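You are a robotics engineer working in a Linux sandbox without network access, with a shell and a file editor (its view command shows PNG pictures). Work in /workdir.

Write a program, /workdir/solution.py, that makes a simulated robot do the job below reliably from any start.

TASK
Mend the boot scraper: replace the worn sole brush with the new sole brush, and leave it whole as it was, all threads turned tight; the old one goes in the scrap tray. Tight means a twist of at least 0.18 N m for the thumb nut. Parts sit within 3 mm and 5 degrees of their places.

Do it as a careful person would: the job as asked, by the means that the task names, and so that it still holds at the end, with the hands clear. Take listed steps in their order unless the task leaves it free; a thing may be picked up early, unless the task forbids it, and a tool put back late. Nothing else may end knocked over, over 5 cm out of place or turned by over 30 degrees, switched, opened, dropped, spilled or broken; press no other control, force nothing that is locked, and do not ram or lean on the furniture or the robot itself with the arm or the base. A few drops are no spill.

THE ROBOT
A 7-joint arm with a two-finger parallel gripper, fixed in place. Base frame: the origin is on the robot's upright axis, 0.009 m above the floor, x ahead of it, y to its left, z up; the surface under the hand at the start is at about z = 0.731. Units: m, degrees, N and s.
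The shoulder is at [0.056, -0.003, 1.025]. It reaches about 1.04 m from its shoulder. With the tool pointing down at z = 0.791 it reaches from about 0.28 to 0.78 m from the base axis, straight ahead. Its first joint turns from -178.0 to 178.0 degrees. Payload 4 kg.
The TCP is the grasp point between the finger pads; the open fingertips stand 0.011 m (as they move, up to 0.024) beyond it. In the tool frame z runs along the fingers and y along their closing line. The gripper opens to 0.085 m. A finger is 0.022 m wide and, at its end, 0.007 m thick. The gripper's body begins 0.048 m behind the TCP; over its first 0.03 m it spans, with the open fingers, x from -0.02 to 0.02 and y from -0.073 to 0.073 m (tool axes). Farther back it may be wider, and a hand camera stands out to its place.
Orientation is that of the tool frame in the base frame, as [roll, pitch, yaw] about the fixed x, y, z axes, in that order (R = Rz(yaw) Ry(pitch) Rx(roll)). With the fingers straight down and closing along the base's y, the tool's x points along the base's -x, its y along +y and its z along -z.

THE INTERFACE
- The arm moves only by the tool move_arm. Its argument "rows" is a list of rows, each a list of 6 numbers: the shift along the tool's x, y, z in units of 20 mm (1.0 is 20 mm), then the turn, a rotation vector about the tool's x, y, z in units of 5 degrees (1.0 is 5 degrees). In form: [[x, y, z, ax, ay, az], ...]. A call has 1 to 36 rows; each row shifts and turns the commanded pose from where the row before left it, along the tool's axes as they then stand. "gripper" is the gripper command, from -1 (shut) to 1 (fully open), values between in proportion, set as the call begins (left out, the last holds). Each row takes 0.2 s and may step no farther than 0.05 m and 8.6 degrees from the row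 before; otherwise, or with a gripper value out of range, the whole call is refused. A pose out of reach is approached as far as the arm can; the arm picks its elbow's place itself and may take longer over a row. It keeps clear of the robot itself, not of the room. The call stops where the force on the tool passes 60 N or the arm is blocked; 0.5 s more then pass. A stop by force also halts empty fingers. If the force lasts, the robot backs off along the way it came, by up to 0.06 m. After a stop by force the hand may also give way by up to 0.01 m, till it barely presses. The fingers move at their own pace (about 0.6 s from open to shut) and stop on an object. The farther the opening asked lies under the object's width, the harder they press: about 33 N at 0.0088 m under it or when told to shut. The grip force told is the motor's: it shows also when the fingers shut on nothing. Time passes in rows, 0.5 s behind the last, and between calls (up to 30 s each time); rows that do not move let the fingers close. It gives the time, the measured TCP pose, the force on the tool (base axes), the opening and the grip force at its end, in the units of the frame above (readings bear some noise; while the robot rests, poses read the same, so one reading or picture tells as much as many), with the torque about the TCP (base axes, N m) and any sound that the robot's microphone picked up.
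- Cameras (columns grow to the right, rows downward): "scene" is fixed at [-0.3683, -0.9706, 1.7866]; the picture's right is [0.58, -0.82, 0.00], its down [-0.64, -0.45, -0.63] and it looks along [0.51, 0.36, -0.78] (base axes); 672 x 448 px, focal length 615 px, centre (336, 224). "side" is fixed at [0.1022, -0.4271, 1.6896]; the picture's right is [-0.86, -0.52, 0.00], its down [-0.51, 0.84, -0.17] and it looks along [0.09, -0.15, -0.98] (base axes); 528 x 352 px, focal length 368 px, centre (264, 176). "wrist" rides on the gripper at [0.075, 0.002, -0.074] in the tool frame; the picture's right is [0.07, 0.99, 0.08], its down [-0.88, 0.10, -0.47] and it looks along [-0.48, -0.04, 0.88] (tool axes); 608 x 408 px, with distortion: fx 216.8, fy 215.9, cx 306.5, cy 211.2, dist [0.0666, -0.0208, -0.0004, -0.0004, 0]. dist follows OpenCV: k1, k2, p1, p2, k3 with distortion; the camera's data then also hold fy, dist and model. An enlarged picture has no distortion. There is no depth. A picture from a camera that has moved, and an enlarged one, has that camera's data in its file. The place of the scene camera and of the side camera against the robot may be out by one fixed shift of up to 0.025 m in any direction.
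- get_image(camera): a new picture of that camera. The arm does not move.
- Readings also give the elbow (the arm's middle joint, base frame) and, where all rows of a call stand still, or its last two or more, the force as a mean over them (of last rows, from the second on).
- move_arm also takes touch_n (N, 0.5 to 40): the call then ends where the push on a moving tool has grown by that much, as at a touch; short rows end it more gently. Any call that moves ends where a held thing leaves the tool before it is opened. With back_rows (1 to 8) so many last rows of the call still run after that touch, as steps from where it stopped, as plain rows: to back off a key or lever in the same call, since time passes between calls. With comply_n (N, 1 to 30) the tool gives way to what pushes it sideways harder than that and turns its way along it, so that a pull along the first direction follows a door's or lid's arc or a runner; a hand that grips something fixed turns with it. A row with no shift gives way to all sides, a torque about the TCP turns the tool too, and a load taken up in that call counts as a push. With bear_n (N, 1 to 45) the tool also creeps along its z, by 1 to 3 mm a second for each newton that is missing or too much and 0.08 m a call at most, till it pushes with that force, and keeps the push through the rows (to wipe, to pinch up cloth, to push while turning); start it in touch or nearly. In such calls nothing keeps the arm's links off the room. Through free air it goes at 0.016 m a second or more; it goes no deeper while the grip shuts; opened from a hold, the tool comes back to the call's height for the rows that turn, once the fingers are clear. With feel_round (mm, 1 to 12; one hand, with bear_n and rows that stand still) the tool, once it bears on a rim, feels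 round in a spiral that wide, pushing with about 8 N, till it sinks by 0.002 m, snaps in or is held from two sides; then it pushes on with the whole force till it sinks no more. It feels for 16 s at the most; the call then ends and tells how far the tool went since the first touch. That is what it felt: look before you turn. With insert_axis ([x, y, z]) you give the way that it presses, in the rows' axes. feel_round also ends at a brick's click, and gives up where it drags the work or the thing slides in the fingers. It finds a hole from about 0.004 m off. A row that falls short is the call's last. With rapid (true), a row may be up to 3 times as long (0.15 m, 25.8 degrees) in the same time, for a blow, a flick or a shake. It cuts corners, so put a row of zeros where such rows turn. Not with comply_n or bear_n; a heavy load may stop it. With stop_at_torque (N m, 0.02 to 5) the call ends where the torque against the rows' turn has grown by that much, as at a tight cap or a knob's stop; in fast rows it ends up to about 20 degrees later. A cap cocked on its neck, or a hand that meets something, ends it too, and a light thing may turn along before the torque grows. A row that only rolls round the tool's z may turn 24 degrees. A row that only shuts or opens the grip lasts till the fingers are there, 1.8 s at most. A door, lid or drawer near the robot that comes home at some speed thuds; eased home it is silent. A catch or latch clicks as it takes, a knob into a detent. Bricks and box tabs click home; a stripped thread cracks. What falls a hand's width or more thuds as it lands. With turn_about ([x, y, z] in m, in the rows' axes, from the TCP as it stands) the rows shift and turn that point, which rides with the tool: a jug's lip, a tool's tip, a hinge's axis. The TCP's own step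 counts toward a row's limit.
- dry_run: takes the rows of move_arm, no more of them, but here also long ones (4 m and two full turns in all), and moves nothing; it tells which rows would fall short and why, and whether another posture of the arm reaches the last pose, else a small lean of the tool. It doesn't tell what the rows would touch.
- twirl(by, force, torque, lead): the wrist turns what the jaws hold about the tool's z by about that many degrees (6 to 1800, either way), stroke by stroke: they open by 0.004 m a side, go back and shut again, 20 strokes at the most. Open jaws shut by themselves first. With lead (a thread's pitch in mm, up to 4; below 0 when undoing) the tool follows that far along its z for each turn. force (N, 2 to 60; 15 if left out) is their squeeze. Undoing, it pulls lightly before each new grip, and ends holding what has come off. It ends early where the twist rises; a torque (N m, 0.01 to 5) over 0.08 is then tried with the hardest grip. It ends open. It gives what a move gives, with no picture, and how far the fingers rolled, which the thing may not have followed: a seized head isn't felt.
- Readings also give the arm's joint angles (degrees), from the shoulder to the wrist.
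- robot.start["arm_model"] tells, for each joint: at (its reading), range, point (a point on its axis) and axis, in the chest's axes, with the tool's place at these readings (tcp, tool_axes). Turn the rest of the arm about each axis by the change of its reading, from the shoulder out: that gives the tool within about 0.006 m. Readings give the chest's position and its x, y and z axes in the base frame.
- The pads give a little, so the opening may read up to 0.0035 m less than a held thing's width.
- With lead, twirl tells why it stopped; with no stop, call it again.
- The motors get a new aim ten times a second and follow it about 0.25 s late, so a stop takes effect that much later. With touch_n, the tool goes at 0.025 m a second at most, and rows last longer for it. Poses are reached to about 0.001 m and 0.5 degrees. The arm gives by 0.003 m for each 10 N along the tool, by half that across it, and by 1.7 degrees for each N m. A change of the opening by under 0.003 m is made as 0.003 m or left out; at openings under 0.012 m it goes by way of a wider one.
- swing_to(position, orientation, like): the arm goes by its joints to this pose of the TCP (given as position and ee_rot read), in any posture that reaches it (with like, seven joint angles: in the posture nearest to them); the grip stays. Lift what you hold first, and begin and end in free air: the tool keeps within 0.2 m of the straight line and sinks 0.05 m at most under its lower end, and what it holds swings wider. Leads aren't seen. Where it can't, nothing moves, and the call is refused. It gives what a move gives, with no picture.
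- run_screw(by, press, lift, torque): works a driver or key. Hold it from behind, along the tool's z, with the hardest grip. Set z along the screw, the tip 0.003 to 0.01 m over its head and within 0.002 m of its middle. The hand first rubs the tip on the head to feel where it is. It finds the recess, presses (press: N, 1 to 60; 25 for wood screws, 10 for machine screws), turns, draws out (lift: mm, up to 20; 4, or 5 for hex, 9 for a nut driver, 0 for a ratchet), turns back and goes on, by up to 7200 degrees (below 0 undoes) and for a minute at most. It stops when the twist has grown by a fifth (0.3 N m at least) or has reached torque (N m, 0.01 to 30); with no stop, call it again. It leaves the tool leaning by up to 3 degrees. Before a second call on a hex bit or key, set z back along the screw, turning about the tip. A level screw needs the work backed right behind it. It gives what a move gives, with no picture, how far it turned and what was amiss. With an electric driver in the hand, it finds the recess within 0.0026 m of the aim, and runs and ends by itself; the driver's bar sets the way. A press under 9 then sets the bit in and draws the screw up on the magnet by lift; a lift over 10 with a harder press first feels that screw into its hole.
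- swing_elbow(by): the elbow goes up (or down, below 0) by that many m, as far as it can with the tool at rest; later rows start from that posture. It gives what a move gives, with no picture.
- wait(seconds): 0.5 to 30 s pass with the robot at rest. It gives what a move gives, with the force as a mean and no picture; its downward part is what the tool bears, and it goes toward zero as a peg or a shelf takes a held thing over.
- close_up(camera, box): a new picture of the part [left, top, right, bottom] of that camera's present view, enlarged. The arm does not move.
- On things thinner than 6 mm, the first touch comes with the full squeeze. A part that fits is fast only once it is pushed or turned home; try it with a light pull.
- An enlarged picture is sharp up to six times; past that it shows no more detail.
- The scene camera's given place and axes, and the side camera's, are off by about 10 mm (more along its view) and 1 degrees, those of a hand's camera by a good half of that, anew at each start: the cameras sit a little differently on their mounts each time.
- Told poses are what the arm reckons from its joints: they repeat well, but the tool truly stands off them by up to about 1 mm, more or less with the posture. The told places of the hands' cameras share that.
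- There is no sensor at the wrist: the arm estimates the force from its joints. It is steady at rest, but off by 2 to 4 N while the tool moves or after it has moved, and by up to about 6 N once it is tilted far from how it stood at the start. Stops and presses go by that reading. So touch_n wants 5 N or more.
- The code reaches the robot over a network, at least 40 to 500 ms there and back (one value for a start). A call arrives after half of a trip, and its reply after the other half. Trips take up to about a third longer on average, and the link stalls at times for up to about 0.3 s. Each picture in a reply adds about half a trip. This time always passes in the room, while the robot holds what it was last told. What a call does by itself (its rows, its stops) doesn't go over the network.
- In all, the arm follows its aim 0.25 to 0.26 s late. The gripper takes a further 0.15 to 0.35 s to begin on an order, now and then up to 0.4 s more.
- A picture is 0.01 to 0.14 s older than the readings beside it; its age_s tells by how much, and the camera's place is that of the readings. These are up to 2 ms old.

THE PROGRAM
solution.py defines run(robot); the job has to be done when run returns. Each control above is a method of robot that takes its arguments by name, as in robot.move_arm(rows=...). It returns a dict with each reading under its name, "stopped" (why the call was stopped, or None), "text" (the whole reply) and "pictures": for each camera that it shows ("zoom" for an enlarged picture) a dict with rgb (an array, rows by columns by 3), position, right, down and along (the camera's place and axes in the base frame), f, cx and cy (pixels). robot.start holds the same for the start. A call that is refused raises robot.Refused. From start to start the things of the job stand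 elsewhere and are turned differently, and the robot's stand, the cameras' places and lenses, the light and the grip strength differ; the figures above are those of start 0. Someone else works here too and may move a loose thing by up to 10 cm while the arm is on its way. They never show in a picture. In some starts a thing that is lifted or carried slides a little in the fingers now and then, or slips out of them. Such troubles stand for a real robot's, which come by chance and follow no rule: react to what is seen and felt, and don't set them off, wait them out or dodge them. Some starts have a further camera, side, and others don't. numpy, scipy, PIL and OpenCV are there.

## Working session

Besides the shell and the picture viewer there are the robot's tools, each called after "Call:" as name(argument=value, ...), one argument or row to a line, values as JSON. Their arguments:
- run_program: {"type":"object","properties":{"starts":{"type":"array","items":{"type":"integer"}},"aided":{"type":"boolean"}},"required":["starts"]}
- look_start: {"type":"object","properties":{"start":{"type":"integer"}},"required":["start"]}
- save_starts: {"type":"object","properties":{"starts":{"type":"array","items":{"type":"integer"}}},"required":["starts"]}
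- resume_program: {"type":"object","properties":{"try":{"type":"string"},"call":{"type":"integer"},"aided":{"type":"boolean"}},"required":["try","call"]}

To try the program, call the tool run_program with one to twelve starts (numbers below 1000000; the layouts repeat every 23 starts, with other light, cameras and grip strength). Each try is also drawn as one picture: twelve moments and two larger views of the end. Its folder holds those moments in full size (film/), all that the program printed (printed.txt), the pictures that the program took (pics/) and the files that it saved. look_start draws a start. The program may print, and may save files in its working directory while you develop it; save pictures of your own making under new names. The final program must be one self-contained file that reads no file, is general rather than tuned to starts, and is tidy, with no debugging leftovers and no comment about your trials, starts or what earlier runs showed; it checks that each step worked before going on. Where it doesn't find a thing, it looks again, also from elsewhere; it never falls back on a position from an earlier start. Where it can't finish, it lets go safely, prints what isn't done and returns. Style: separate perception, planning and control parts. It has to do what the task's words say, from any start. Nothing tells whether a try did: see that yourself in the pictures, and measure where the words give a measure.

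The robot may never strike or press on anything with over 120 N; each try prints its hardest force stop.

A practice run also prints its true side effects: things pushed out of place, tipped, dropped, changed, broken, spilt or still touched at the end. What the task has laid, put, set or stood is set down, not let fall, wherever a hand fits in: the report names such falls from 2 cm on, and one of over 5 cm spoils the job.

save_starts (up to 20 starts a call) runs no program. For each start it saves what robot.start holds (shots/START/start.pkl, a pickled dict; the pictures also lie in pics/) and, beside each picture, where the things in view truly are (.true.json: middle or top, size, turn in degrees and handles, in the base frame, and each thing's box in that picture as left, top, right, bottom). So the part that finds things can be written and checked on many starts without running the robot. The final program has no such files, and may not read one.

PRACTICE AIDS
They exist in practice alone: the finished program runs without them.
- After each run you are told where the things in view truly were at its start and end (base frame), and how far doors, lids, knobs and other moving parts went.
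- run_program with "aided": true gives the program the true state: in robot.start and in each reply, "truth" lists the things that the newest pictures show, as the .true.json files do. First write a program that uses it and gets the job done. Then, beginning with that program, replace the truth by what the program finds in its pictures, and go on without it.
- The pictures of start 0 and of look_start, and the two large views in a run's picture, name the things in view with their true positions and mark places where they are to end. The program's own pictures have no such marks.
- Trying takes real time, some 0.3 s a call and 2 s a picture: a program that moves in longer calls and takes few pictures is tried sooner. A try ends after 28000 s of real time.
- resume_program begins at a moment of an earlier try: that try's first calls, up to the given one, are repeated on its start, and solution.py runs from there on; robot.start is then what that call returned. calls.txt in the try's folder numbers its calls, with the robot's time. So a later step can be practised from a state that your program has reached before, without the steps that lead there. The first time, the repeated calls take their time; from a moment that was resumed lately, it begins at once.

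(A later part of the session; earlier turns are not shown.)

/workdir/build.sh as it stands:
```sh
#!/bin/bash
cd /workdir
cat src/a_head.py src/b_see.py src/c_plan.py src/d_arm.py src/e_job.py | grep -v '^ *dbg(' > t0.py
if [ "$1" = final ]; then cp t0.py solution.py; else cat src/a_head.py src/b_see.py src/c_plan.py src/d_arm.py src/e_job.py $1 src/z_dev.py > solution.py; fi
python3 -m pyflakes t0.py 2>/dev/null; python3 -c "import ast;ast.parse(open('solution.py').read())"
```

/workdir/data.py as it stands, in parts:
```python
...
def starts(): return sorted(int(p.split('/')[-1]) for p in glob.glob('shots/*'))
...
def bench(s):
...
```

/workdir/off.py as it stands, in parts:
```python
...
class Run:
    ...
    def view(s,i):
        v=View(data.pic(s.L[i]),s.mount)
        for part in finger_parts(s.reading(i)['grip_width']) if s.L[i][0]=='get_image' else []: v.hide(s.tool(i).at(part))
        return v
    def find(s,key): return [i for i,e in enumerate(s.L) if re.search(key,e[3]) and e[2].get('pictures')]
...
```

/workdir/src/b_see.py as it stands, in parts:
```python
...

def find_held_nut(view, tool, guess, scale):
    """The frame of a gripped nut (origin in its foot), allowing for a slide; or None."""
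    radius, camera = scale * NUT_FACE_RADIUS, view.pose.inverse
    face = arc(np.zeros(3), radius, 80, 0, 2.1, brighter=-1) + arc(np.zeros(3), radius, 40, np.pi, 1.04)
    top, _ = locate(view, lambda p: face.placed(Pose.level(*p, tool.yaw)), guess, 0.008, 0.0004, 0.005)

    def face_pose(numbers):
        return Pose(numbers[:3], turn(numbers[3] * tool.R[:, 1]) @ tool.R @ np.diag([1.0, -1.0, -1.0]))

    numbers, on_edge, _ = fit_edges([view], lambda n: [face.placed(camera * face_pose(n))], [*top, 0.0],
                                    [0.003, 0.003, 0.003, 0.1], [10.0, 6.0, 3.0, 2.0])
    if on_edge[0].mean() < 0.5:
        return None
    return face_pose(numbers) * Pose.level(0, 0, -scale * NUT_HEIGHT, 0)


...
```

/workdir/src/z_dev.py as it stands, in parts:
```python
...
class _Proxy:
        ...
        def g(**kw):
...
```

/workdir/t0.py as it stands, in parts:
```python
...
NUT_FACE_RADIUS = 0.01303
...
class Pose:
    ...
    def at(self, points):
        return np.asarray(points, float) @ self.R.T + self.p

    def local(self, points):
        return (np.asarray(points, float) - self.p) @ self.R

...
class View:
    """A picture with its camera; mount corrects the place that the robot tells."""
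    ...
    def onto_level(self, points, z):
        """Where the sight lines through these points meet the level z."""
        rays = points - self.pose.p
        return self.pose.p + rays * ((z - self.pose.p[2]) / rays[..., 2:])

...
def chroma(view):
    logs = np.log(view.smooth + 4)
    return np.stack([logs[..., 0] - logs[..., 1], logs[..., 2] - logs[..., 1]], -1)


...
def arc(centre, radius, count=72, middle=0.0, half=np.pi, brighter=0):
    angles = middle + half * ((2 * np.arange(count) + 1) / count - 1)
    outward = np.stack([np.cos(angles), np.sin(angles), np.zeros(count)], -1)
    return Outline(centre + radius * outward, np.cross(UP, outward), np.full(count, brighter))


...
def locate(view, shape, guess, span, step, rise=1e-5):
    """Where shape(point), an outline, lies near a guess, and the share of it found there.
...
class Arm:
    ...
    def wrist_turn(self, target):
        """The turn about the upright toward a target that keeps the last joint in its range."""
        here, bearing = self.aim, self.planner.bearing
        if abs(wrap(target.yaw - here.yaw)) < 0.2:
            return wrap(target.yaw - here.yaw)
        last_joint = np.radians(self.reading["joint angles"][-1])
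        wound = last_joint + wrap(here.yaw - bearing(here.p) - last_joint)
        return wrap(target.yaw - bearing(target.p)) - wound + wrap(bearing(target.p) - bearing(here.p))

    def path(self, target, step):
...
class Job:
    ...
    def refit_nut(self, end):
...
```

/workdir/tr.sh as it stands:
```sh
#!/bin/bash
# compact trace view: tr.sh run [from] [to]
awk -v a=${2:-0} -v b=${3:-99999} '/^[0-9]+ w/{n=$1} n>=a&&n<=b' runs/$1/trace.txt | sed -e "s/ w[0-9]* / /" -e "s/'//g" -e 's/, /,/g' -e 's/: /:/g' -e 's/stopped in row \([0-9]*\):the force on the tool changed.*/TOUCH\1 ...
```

View /workdir/v/a.png

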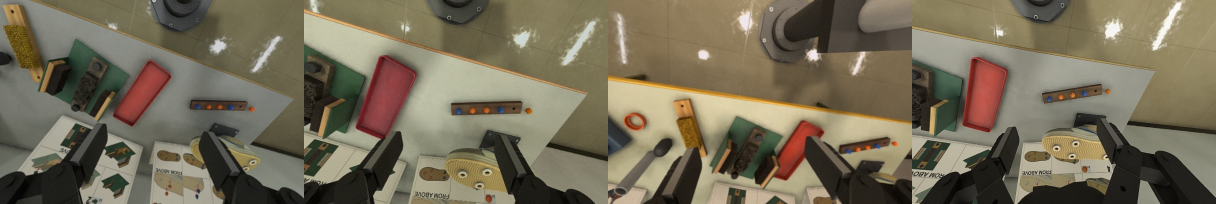

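```bash
cd /workdir && export OMP_NUM_THREADS=1 OPENBLAS_NUM_THREADS=1; cat > /tmp/v.py <<'EOF'
import sys; sys.path.insert(0,'/workdir')
from off import *
C=[]
for s in sorted(data.starts(),key=lambda s:(s%23,s)):
    st,T,pl,b=data.bench(s); w=st['pictures']['wrist']
    C.append([*pl.camera.p*1000,*np.degrees(np.arcsin(pl.camera.R[:2,2])),w['f']])
    if s%23 in (14,10): print(s,np.round(b.plate.p,3),round(np.degrees(b.plate.yaw)),np.round(b.plate.local(b.new_brush.p)[:2],3),np.round(b.plate.local(b.tray.p)[:2],3),np.round(C[-1]),round(b.scale,3))
print(np.round(np.min(C,0)),np.round(np.max(C,0)))
EOF
python3 /tmp/v.py
```

```text
10 [ 0.514 -0.496  0.73 ] 18 [-0.113 -0.212] [0.118 0.208] [ 77.  -5. -75. -22.  -1. 199.] 0.923
33 [ 0.514 -0.496  0.73 ] 18 [-0.113 -0.212] [0.118 0.208] [ 79.  -2. -74. -24.   3. 251.] 0.923
56 [ 0.514 -0.496  0.73 ] 18 [-0.113 -0.212] [0.118 0.208] [ 81.  -1. -74. -27.   4. 238.] 0.923
2011 [ 0.514 -0.496  0.73 ] 18 [-0.113 -0.212] [0.118 0.208] [ 80.   3. -79. -23.  -3. 240.] 0.923
14 [ 0.524 -0.42   0.74 ] -31 [-0.008 -0.222] [-0.083  0.183] [ 78.   6. -75. -26.   1. 244.] 0.988
37 [ 0.524 -0.42   0.74 ] -31 [-0.008 -0.222] [-0.083  0.183] [ 80.  -5. -76. -26.   2. 230.] 0.988
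60 [ 0.524 -0.42   0.74 ] -31 [-0.008 -0.222] [-0.083  0.183] [ 81.   1. -74. -26.   0. 247.] 0.988
83 [ 0.524 -0.42   0.74 ] -31 [-0.008 -0.222] [-0.083  0.183] [ 78.  -5. -74. -21.   4. 257.] 0.988
106 [ 0.524 -0.42   0.74 ] -31 [-0.008 -0.222] [-0.083  0.183] [ 80.   4. -79. -29.   1. 232.] 0.988
[ 75.  -6. -80. -30.  -4. 198.] [ 87.   6. -72. -21.   4. 274.]
```

```bash
cd /workdir && export OMP_NUM_THREADS=1 OPENBLAS_NUM_THREADS=1; cat > t5.py <<'EOF'
from off import *; import t0,sys
fe=t0.fit_edges
def spy(*a):
    r=fe(*a); spy.last=r[1][0].mean(); return r
t0.fit_edges=spy
for d in sorted(sum((glob.glob('runs/'+a+'*') for a in sys.argv[1:]),[])):
    try: R=Run(d)
    except IndexError: continue
    o=''
    for i in R.find('held_nut')[:5]:
        tool=R.tool(i); n=find_held_nut(R.view(i),tool,tool.at([0,0,.009]),R.scale)
        o+=' | %.2f %s'%(spy.last,n and '%4.1f %4.1f %4.1f t%4.1f'%(*(tool.inverse*n).p*1000,np.degrees((tool.inverse*n).R[0,2])))
    if o: print(d[5:].ljust(11),'j3 %3.0f'%max(abs(e[2]['joint angles'][2]) for e in R.L[20:] if 'joint angles' in e[2]),o)
EOF
sed -i 's/\[0.003, 0.003, 0.003, 0.1\], \[10.0, 6.0, 3.0, 2.0\])/[0.003, 0.003, 0.003, 0.1], [10.0, 6.0, 3.0, 3.0])/' src/b_see.py; ./build.sh; python3 t5.py 010 016
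```

```text
010_start0  j3  51  | 0.80  0.7  0.8 30.8 t-0.2 | 0.90 -0.2 -0.0 28.7 t-0.8
010_start1  j3  53  | 0.78  0.3  0.6 31.0 t 0.4 | 0.84  0.1  0.3 30.7 t-0.8
010_start10 j3  36  | 0.85  0.2  0.0 29.0 t 0.3 | 0.96 -0.2  0.1 28.4 t 0.4
010_start11 j3  47  | 0.72 -0.5 -0.9 28.8 t 0.9 | 0.81 -0.9 -0.4 29.2 t 1.1
010_start19 j3  45  | 0.68 -0.2 -0.6 27.9 t 0.0 | 0.70 -0.3 -0.7 29.4 t 0.3
010_start3  j3  54  | 0.83 -0.1 -0.2 29.8 t 0.3 | 0.75 -0.9  0.1 27.7 t 0.9 | 0.76  0.8  0.0 27.7 t 0.0 | 0.69  0.3  0.2 27.5 t 0.0 | 0.69  0.2 -0.0 27.6 t 0.3
010_start4  j3  44  | 0.86 -0.2  1.0 32.0 t 0.9 | 0.82 -0.5  1.2 29.2 t 0.4
010_start7  j3  44  | 0.68  0.9 -0.2 29.5 t-0.4 | 0.93  0.3 -0.1 30.5 t 0.9
016_start0  j3  47  | 0.72 -0.5 -0.2 26.3 t 2.9 | 0.93 -0.4 -0.0 28.3 t-0.9 | 0.79  0.6 -0.2 27.5 t 0.1 | 0.73  0.4 -0.3 27.7 t 0.7 | 0.72  0.6  0.0 27.4 t 0.5
016_start1  j3  45  | 0.82  0.3  0.6 28.8 t 0.6 | 0.88 -0.7  0.5 28.5 t 0.1 | 0.87  0.4  0.6 27.2 t-0.2 | 0.71  0.4  0.5 27.2 t 0.3 | 0.72 -0.1  0.3 26.7 t 0.3
016_start10 j3  36  | 0.84  0.8  0.3 30.3 t-0.3 | 0.99  0.2  0.3 27.5 t 1.2
016_start11 j3  47  | 0.66  0.3 -0.6 28.6 t 1.9 | 0.80 -1.4 -0.4 29.7 t 1.1 | 0.80  0.1 -0.9 27.1 t 0.0 | 0.73  0.2 -0.6 27.4 t-0.1 | 0.75 -3.5 -0.7 27.0 t 6.8
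016_start19 j3  44  | 0.81  0.1 -0.3 29.9 t 1.2 | 0.64  0.4 -0.5 25.8 t 0.6
016_start2  j3  50  | 0.33 None
016_start5  j3 108  | 0.73 -0.6  0.2 29.3 t 0.2 | 0.97 -0.6  0.5 28.6 t 1.1
016_start6  j3 145  | 0.68  0.4  0.3 30.6 t-0.8 | 0.92 -0.9 -0.1 31.5 t 1.1
016_start8  j3  44  | 0.88 -0.4 -0.1 31.5 t 0.9 | 0.86 -0.4 -0.1 29.7 t-0.5 | 0.78  0.0 -0.3 28.6 t 0.3 | 0.68 -0.1 -0.2 28.7 t 0.3 | 0.68 -0.4 -0.2 28.5 t 0.2
```

```bash
cd /workdir && export OMP_NUM_THREADS=1 OPENBLAS_NUM_THREADS=1; ./tr.sh 016_start11 144 172 | grep -v 'zoom$' | grep -v 'TRUE \(scrap\|worn\|new\|boot\)' | sed 's/<genexpr>.//; s/.send//' | cut -c1-150; grep -o '^[0-9]* .* j\[[^]]*\]' runs/016_start6/trace.txt | sed 's/ w[0-9]* \([a-z_]*\).* j\[/ \1 [/' | awk 'NR%3==0' | tr -d ',' | tr '\n' ';'
```

```text
144 take_nut/grip/settle {rows:1} t572.3 [0.2661,-0.5846,0.7823] [180.0,0.1,-75.6] F[2.18,-0.18,1.95] w0.0267 g44.8 
   TRUE thumb nut [0.266,-0.586,0.764] y-168.0 t0 [0.755,0.774]
## nut top [0.2656,-0.5845,0.7729] [0.267,-0.5846,0.774]
## in hand P[-0.0009,-0.0009,0.0094] r[-180.0,0.1,0.0]
## held nut P[0.0001,-0.0009,0.0271] r[180.0,-0.03,0.0]
147 start_nut/rise {rows:8} t575.5 [0.2656,-0.5844,0.8333] [180.0,0.1,-75.6] F[-0.4,-0.2,1.3] w0.0267 g45.0 
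148 start_nut {rows:8} t577.8 [0.2166,-0.6451,0.8333] [-180.0,-0.2,-75.6] F[1.0,-0.9,1.8] w0.0267 g44.7 
149 start_nut {rows:24} t583.3 [0.2176,-0.6452,0.8334] [179.9,0.1,74.2] F[0.8,-0.2,1.8] w0.0267 g44.8 
   TRUE thumb nut [0.217,-0.645,0.815] y-18.0 t0 [0.806,0.825]
## stud tip [0.2206,-0.6335,0.78] [0.2198,-0.6326,0.78]
151 start_nut {rows:6} t585.6 [0.2212,-0.6324,0.8144] [179.9,0.2,74.2] F[1.1,-1.4,0.4] w0.0267 g44.5 
   TRUE thumb nut [0.221,-0.632,0.796] y-18.0 t0 [0.787,0.806]
## held nut P[0.0003,-0.0006,0.0274] r[180.0,0.16,0.0]
153 start_nut/touch_down {rows:17,touch_n:6} t589.6 [0.2207,-0.6323,0.8071] [180.0,0.1,74.2] F[0.4,0.1,1.7] w0.0261 g44.4 TOUCH14
## on stud -0.001 [-0.0002,-0.0003,-0.001]
   TRUE thumb nut [0.22,-0.635,0.789] y-30.0 t7 [0.778,0.8]
## held nut P[-0.0035,-0.0007,0.027] r[180.0,-6.7,0.0]
155 start_nut/press_and_turn {rows:3,bear_n:5} t591.4 [0.2208,-0.6326,0.8071] [179.9,0.2,74.2] F[0.48,0.61,3.61] w0.0261 g44.5 
156 start_nut/press_and_turn {rows:33,bear_n:5,stop_at_torque:0.4} t605.3 [0.219,-0.6324,0.807] [-179.7,-0.1,134.2] F[0.0,-0.8,4.9] w0.0261 g44.8 
## sank 0.0001
157 start_nut {rows:13,touch_n:9} t608.7 [0.2211,-0.632,0.8104] [179.9,0.2,134.3] F[0.5,-2.1,0.6] w0.0261 g45.0 
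## pulled 0.0034 None
158 start_nut/rise {rows:5} t610.4 [0.2207,-0.6316,0.832] [179.9,0.3,134.3] F[1.0,-1.4,0.8] w0.0261 g44.5 
159 start_nut {rows:1} t611.4 [0.2177,-0.6447,0.8309] [179.9,0.2,134.3] F[0.9,-0.5,0.4] w0.0261 g44.7 
160 start_nut {rows:36} t619.3 [0.218,-0.6456,0.8329] [179.9,0.2,22.1] F[0.7,-2.0,0.6] w0.0261 g44.6 
161 start_nut {rows:9} t621.9 [0.2179,-0.6454,0.8318] [180.0,0.1,74.2] F[1.3,-2.0,1.8] w0.0261 g44.9 
   TRUE thumb nut [0.132,-0.453,0.764] y155.0 t0 [0.755,0.774]
   TRUE thumb nut [0.217,-0.648,0.814] y-30.0 t7 [0.802,0.825]
## stud tip [0.2206,-0.6335,0.78] [0.2205,-0.6314,0.78]
163 start_nut {rows:6} t624.3 [0.2217,-0.6306,0.8133] [180.0,0.1,74.1] F[1.7,-1.6,0.3] w0.0261 g45.1 
   TRUE thumb nut [0.221,-0.633,0.795] y-30.0 t7 [0.784,0.807]
## held nut P[-0.0038,-0.0004,0.0272] r[180.0,-6.74,0.0]
165 start_nut/touch_down {rows:16,touch_n:6} t627.3 [0.2217,-0.6297,0.8054] [-179.8,-0.1,74.1] F[1.8,-0.6,1.8] w0.0261 g44.3 TOUCH9
## on stud -0.0027 [0.0,0.0011,-0.0027]
   TRUE thumb nut [0.221,-0.633,0.79] y-30.0 t0 [0.781,0.8]
## held nut P[-0.0033,-0.0002,0.0242] r[180.0,-0.27,0.0]
167 start_nut/press_and_turn {rows:3,bear_n:5} t629.1 [0.2218,-0.6299,0.8053] [-180.0,0.1,74.1] F[1.22,-0.31,2.07] w0.0261 g45.2 
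168 start_nut/press_and_turn {rows:33,bear_n:5,stop_at_torque:0.4} t638.2 [0.2201,-0.6307,0.8041] [-179.9,-0.1,134.5] F[-0.1,0.1,4.7] w0.0261 g44.7 
## sank 0.0012
169 start_nut {rows:13,touch_n:9} t641.5 [0.2202,-0.6307,0.8041] [-180.0,-0.3,134.5] F[-2.8,-6.3,-4.8] w0.0261 g44.5 
## pulled 0.0 None
170 start_nut/rise {rows:5} t643.3 [0.2196,-0.6261,0.8218] [179.7,-0.8,134.5] F[-2.1,3.6,-12.5] w0.0261 g44.7 
Could not screw the far thumb nut tight:the arm did not get to its pose (out of reach).
171 settle {rows:1} t644.2 [0.2195,-0.6261,0.8221] [179.7,-0.8,134.5] F[-2.2,3.6,-12.56] w0.0261 g45.3 
172 {rows:30,touch_n:6} t647.4 [0.2225,-0.6286,0.805] [-180.0,-0.5,134.6] F[-1.1,3.1,-3.3] w0.0261 g44.6 TOUCH12
6 survey [-37 13 3 94 0 54 -1];16 survey [-17 48 46 69 -33 76 -58];28 survey [-60 59 -5 42 -16 93 124];36 remove_nut [-29 33 24 93 -16 57 39];40 remove_nut [-30 41 22 99 -20 44 43];44 remove_nut [-70 48 -44 97 42 52 170];47 remove_nut [-36 38 13 98 -12 44 -29];51 remove_nut [-15 42 32 105 -32 42 -91];54 remove_nut [-13 38 35 103 -29 47 -94];59 remove_nut [-36 59 1 38 -1 84 18];63 remove_nut [-36 62 1 47 -1 70 18];67 remove_nut [-36 63 3 45 -3 73 18];70 remove_nut [-38 62 -3 46 3 72 58];74 remove_nut [-43 68 -3 38 3 74 64];78 scrap_worn_brush [-43 64 -3 26 3 89 64];83 scrap_worn_brush [-64 24 -15 116 -19 21 49];88 scrap_worn_brush [-64 41 -19 117 -20 2 52];92 scrap_worn_brush [-37 18 -13 128 -17 11 34];98 let_go [-40 38 -19 133 -15 -14 36];101 scrap_worn_brush [-40 2 -14 118 -12 37 28];106 scrap_worn_brush [-101 44 -145 145 64 70 -90];
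```

```bash
cd /workdir && export OMP_NUM_THREADS=1 OPENBLAS_NUM_THREADS=1; cat > t5.py <<'EOF'
from off import *; import t0,sys
for d in sorted(sum((glob.glob('runs/'+a+'*') for a in sys.argv[1:]),[])):
    try: R=Run(d)
    except IndexError: continue
    o=''
    for i in R.find('refit_nut/(take_nut/)?nut_top|refit_nut.*held_nut')[1:6]:
        tool=R.tool(i); g=tool.at([0,0,.009]); v=R.view(i)
        p,sh=locate(v,lambda p:arc(p,R.scale*NUT_FACE_RADIUS,90),g,.005,.0005,.005)
        o+=' | %.2f %4.1f %4.1f z%4.1f'%(sh,*tool.local(v.onto_level(p,g[2]))[:2]*1000,tool.local(p)[2]*1000)
    if o: print(d[5:].ljust(11),o)
L=data.log('runs/016_start14'); v=View(data.pic(L[3])); c=chroma(v)
for n,(x,y) in dict(plate=(330,100),plate2=(270,215),tray=(190,230),wood=(400,95),bris=(440,125),shadow=(60,130),finger=(130,370),worn=(290,105),wornb=(300,150),nut=(313,217)).items(): print(n,v.smooth[y,x].round(),c[y,x].round(2))
ok=v.smooth.max(2)<248; l=v.smooth.min(2); print(np.median(c[ok&(l>=np.percentile(l[ok],70))],axis=0),np.median(c[ok&(l>=np.percentile(l[ok],90))],axis=0))
EOF
python3 t5.py 010 016
```

```text
010_start3   | 0.97  0.5  0.0 z 8.8 | 0.94 -0.1  0.2 z 8.6 | 0.92 -0.0 -0.0 z 8.6 | 0.17  6.0  2.0 z13.7 | 0.98 -0.1  0.1 z 8.6
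016_start0   | 0.93 -0.4  0.7 z 7.7 | 0.97 -0.3 -0.3 z 8.0 | 0.96 -0.3 -0.3 z 8.0 | 0.91 -0.2 -0.4 z 8.4 | 0.87 -0.3 -0.1 z 7.9
016_start1   | 0.93 -0.4  0.4 z 8.1 | 0.90 -0.0  0.6 z 8.5 | 0.89 -0.0  0.6 z 8.6 | 0.96 -0.1  0.6 z 8.7 | 0.97 -0.9  0.3 z 8.0
016_start11  | 0.88 -1.0  0.0 z 7.8 | 0.98 -0.5 -0.9 z 8.2 | 0.98 -0.5 -0.9 z 8.2 | 0.97 -0.2 -0.7 z 8.6 | 0.49 -3.0 -0.8 z 5.3
016_start8   | 0.83  0.0  0.1 z 8.3 | 0.90  0.1 -0.3 z 8.8 | 0.89  0.1 -0.2 z 8.8 | 0.89  0.1 -0.2 z 9.1 | 0.92 -0.5 -0.2 z 8.9
plate [188. 192. 152.] [-0.02 -0.23]
plate2 [186. 204. 156.] [-0.09 -0.26]
tray [255. 152. 126.] [ 0.51 -0.18]
wood [255. 251. 160.] [ 0.02 -0.44]
bris [250. 178.  62.] [ 0.33 -1.02]
shadow [254. 255. 238.] [-0.   -0.07]
finger [90. 69. 56.] [ 0.24 -0.21]
worn [244. 168. 127.] [ 0.37 -0.28]
wornb [113.  81.  64.] [ 0.32 -0.22]
nut [211. 166. 153.] [ 0.23 -0.08]
[ 0.03833723 -0.205863  ] [ 0.0444541  -0.11510563]
```

```bash
cd /workdir && ls && wc -l src/* && cat build.sh && cat src/a_head.py
```

```text
build.sh
data.py
devlib.py
e1.py
e2.py
e3.py
e4.py
e5.py
mkstate.py
mont.py
off.py
old
pics
runs
shots
solution.py
src
start0
summ.py
t0.py
t1.py
t2.py
t3.py
t4.py
t5.py
t6.py
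tr.sh
v
x1.py
x_common.py
  238 src/a_head.py
  437 src/b_see.py
  209 src/c_plan.py
  166 src/d_arm.py
  497 src/e_job.py
   50 src/z_dev.py
 1597 total
#!/bin/bash
cd /workdir
cat src/a_head.py src/b_see.py src/c_plan.py src/d_arm.py src/e_job.py | grep -v '^ *dbg(' > t0.py
if [ "$1" = final ]; then cp t0.py solution.py; else cat src/a_head.py src/b_see.py src/c_plan.py src/d_arm.py src/e_job.py $1 src/z_dev.py > solution.py; fi
python3 -m pyflakes t0.py 2>/dev/null; python3 -c "import ast;ast.parse(open('solution.py').read())"
"""Mend the boot scraper: swap its worn sole brush for the new one.

Parts: geometry, perception, planning, control, and the job that uses them.
Lengths are in metres and angles in radians unless a name says degrees.
"""
from contextlib import suppress
from dataclasses import dataclass
from functools import partial
from itertools import product

import cv2
import numpy as np
from scipy.optimize import least_squares
from scipy.spatial.transform import Rotation

# ---------------------------------------------------------------------------
# Geometry
# ---------------------------------------------------------------------------

# Shapes at scale 1; the scale of the set at hand is measured. In a thing's own
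# frame x runs along its length, y across it and z up from its foot.
PLATE_HALF = np.array([0.130, 0.105])
PLATE_THICK = 0.008
PLATE_ROUNDING = 0.001
WALL_HALF_LENGTH = 0.057
WALL_INNER = 0.058
WALL_HEIGHT = 0.100
STUD_X = 0.1025
STUD_RADIUS = 0.004
STUD_TIP_RADIUS = 0.003
STUD_CHAMFER = 0.0017
STUD_TOP = 0.0355
THREAD_PITCH = 0.00125
BRUSH_HALF = np.array([0.120, 0.026])
WOOD_THICK = 0.018
BRISTLE_HALF = np.array([0.064, 0.023])
BRUSH_HEIGHT = 0.044
BORE_RADIUS = 0.00493
NUT_RADIUS = 0.0145
NUT_FACE_RADIUS = 0.01303
NUT_HEIGHT = 0.020
TRAY_HALF = np.array([0.145, 0.0525])
TRAY_HEIGHT = 0.028
TRAY_FLOOR = 0.004
TRAY_SIDE = 0.003
USUAL_SCALE = 0.96
USUAL_TABLE_Z = 0.74
TIGHT_NUT_TOP = PLATE_THICK + WOOD_THICK + NUT_HEIGHT
NEAR, FAR = -1, 1

FULL_OPENING = 0.085
FINGER_HALF_WIDTH = 0.011

UP = np.array([0.0, 0.0, 1.0])


def turn(vector):
    return Rotation.from_rotvec(np.asarray(vector, float)).as_matrix()


def turn_vector(matrix):
    return Rotation.from_matrix(matrix).as_rotvec()


def wrap(angle):
    return (angle + np.pi) % (2 * np.pi) - np.pi


def unit(vectors):
    return vectors / np.maximum(np.linalg.norm(vectors, axis=-1, keepdims=True), 1e-12)


@dataclass(frozen=True)
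class Pose:
    """A rigid frame: its origin and, as columns, its axes."""
    p: np.ndarray
    R: np.ndarray

    @staticmethod
    def level(x, y, z, yaw):
        return Pose(np.array([x, y, z], float), turn(yaw * UP))

    @property
    def yaw(self):
        return float(np.arctan2(self.R[1, 0], self.R[0, 0]))

    @property
    def roll(self):
        return float(np.arctan2(self.R[2, 1], self.R[2, 2]))

    @property
    def inverse(self):
        return Pose(-self.R.T @ self.p, self.R.T)

    def __mul__(self, other):
        return Pose(self.p + self.R @ other.p, self.R @ other.R)

    def at(self, points):
        return np.asarray(points, float) @ self.R.T + self.p

    def local(self, points):
        return (np.asarray(points, float) - self.p) @ self.R

    def shifted(self, shift):
        return Pose(self.p + shift, self.R)

    def at_height(self, z):
        return self.shifted((z - self.p[2]) * UP)

    def nudged(self, twist):
        """This frame after a shift and a turn (six numbers) in its own axes."""
        return self * Pose(np.asarray(twist[:3], float), turn(twist[3:]))

    def rolled(self, angle):
        return self.nudged([0, 0, 0, angle, 0, 0])

    def backed(self, distance):
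        return self.shifted(-distance * self.R[:, 2])

    def twist_to(self, other):
        step = self.inverse * other
        return np.concatenate([step.p, turn_vector(step.R)])


IDENTITY = Pose(np.zeros(3), np.eye(3))
END_FOR_END = Pose.level(0, 0, 0, np.pi)


@dataclass(frozen=True)
class Block:
    """A box that stands on the origin of its frame."""
    pose: Pose
    half: np.ndarray
    height: float

    @property
    def points(self):
        """Points along its upper and lower edges."""
        run = np.linspace(-1, 1, 15)
        ring = np.array([*product(run, (-1, 1)), *product((-1, 1), run)]) * self.half
        return self.pose.at([[x, y, z] for (x, y), z in product(ring, (0, self.height))])

    def gap(self, points):
        """The distance to the nearest of these points; below zero if one is inside."""
        beyond = abs(self.pose.local(points) - self.height / 2 * UP) - [*self.half, self.height / 2]
        return float((np.linalg.norm(np.maximum(beyond, 0), axis=1) + np.minimum(beyond.max(1), 0)).min())


def fingertip_depth(opening):
    """How far the fingertips stand beyond the TCP; they swing out as the jaws shut."""
    sideways = 0.0375 - (FULL_OPENING - opening) / 2
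    return float(np.sqrt(0.057 ** 2 - sideways ** 2) - 0.032)


def ridge(corners):
    return np.vstack([np.linspace(a, b, 7) for a, b in zip(corners, corners[1:])])


def finger_parts(opening):
    """Points on the outside of each finger and each set of links, in the tool's frame."""
    half, tip = opening / 2, fingertip_depth(opening)
    finger = ridge([(0.011, half, tip - 0.037), (0.011, half, tip), (0, half + 0.004, tip),
                    (0.011, half + 0.007, tip), (0.012, half + 0.009, tip - 0.037)])
    links = ridge([(0.02, 0.008, -0.075), (0.02, half + 0.003, tip - 0.045), (0.012, half + 0.009, tip - 0.03),
                   (0.014, half + 0.031, tip - 0.05), (0.014, 0.068, -0.07), (0.02, 0.068, -0.09)])
    return [np.vstack([part * [1, side, 1], part * [-1, side, 1]]) for part in (finger, links) for side in (1, -1)]


def hand_points(opening):
    """Points on the outside of the whole hand with its camera, in the tool's frame."""
    body = ridge([(0.056, 0.023, -0.084), (0.095, 0.023, -0.062), (0.11, 0.023, -0.09), (0.04, 0.04, -0.15),
                  (0.035, 0.04, -0.085), (-0.035, 0.04, -0.085), (-0.04, 0.04, -0.2)])
    return np.vstack([*finger_parts(opening), body, body * [1, -1, 1]])


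class Bench:
    """What is known of the things on the table; the nuts' tops are in the plate's frame."""

    def __init__(self):
        self.scale = USUAL_SCALE
        self.plate = self.tray = self.new_brush = None
        self.nut_tops = {}

    @property
    def table_z(self):
        return float(self.plate.p[2])

    @property
    def seat(self):
        """The pose of a sole brush that sits on the scraper."""
        return self.plate.shifted(self.scale * PLATE_THICK * UP)

    @property
    def tray_floor(self):
        return self.tray.shifted(self.scale * TRAY_FLOOR * UP)

    def on_stud(self, end, height):
        return self.plate.at(self.scale * np.array([end * STUD_X, 0, height]))

    def block(self, pose, half, height, middle=(0, 0)):
        return Block(pose * Pose.level(*self.scale * np.asarray(middle), 0, 0),
                     self.scale * np.asarray(half), self.scale * height)

    def walls(self):
        """The scraper's two side brushes."""
        middle, half = (PLATE_HALF[1] + WALL_INNER) / 2, (PLATE_HALF[1] - WALL_INNER) / 2
        return [self.block(self.plate, (WALL_HALF_LENGTH, half), WALL_HEIGHT, (0, side * middle))
                for side in (1, -1)]

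    def nuts(self):
        return [self.block(self.plate, (NUT_RADIUS, NUT_RADIUS), top[2] / self.scale, top[:2] / self.scale)
                for top in self.nut_tops.values()]

    def obstacles(self):
        """The table, the scraper, the nuts and the tray's sides."""
        table = Block(self.plate.shifted(-UP), np.ones(2), 1.0)
        studs = [self.block(self.plate, (STUD_RADIUS, STUD_RADIUS), STUD_TOP, (end * STUD_X, 0))
                 for end in (NEAR, FAR)]
        sides = [self.block(self.tray, np.where(way, TRAY_SIDE / 2, TRAY_HALF), TRAY_HEIGHT,
                            way * (TRAY_HALF - TRAY_SIDE / 2)) for way in np.vstack([np.eye(2), -np.eye(2)])]
        return [table, self.block(self.plate, PLATE_HALF, PLATE_THICK), *self.walls(), *studs, *self.nuts(), *sides]

    def brush_blocks(self, brush):
        return [self.block(brush, BRUSH_HALF, WOOD_THICK), self.block(brush, BRISTLE_HALF, BRUSH_HEIGHT)]

    def brush_points(self, brush):
        return np.vstack([block.points for block in self.brush_blocks(brush)])

    def resting(self, brush, z):
        """The brush raised or lowered till its lowest point is at a height."""
        return brush.shifted((z - self.brush_points(brush)[:, 2].min()) * UP)

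    def is_seated(self, brush):
        return abs(self.brush_points(brush) - self.brush_points(self.seat)).max() < 0.003

    def is_in_tray(self, brush):
        wood = self.tray.local(self.brush_blocks(brush)[0].points)
        return bool(np.all(abs(wood) < self.scale * np.array([*TRAY_HALF, TRAY_HEIGHT])))
```

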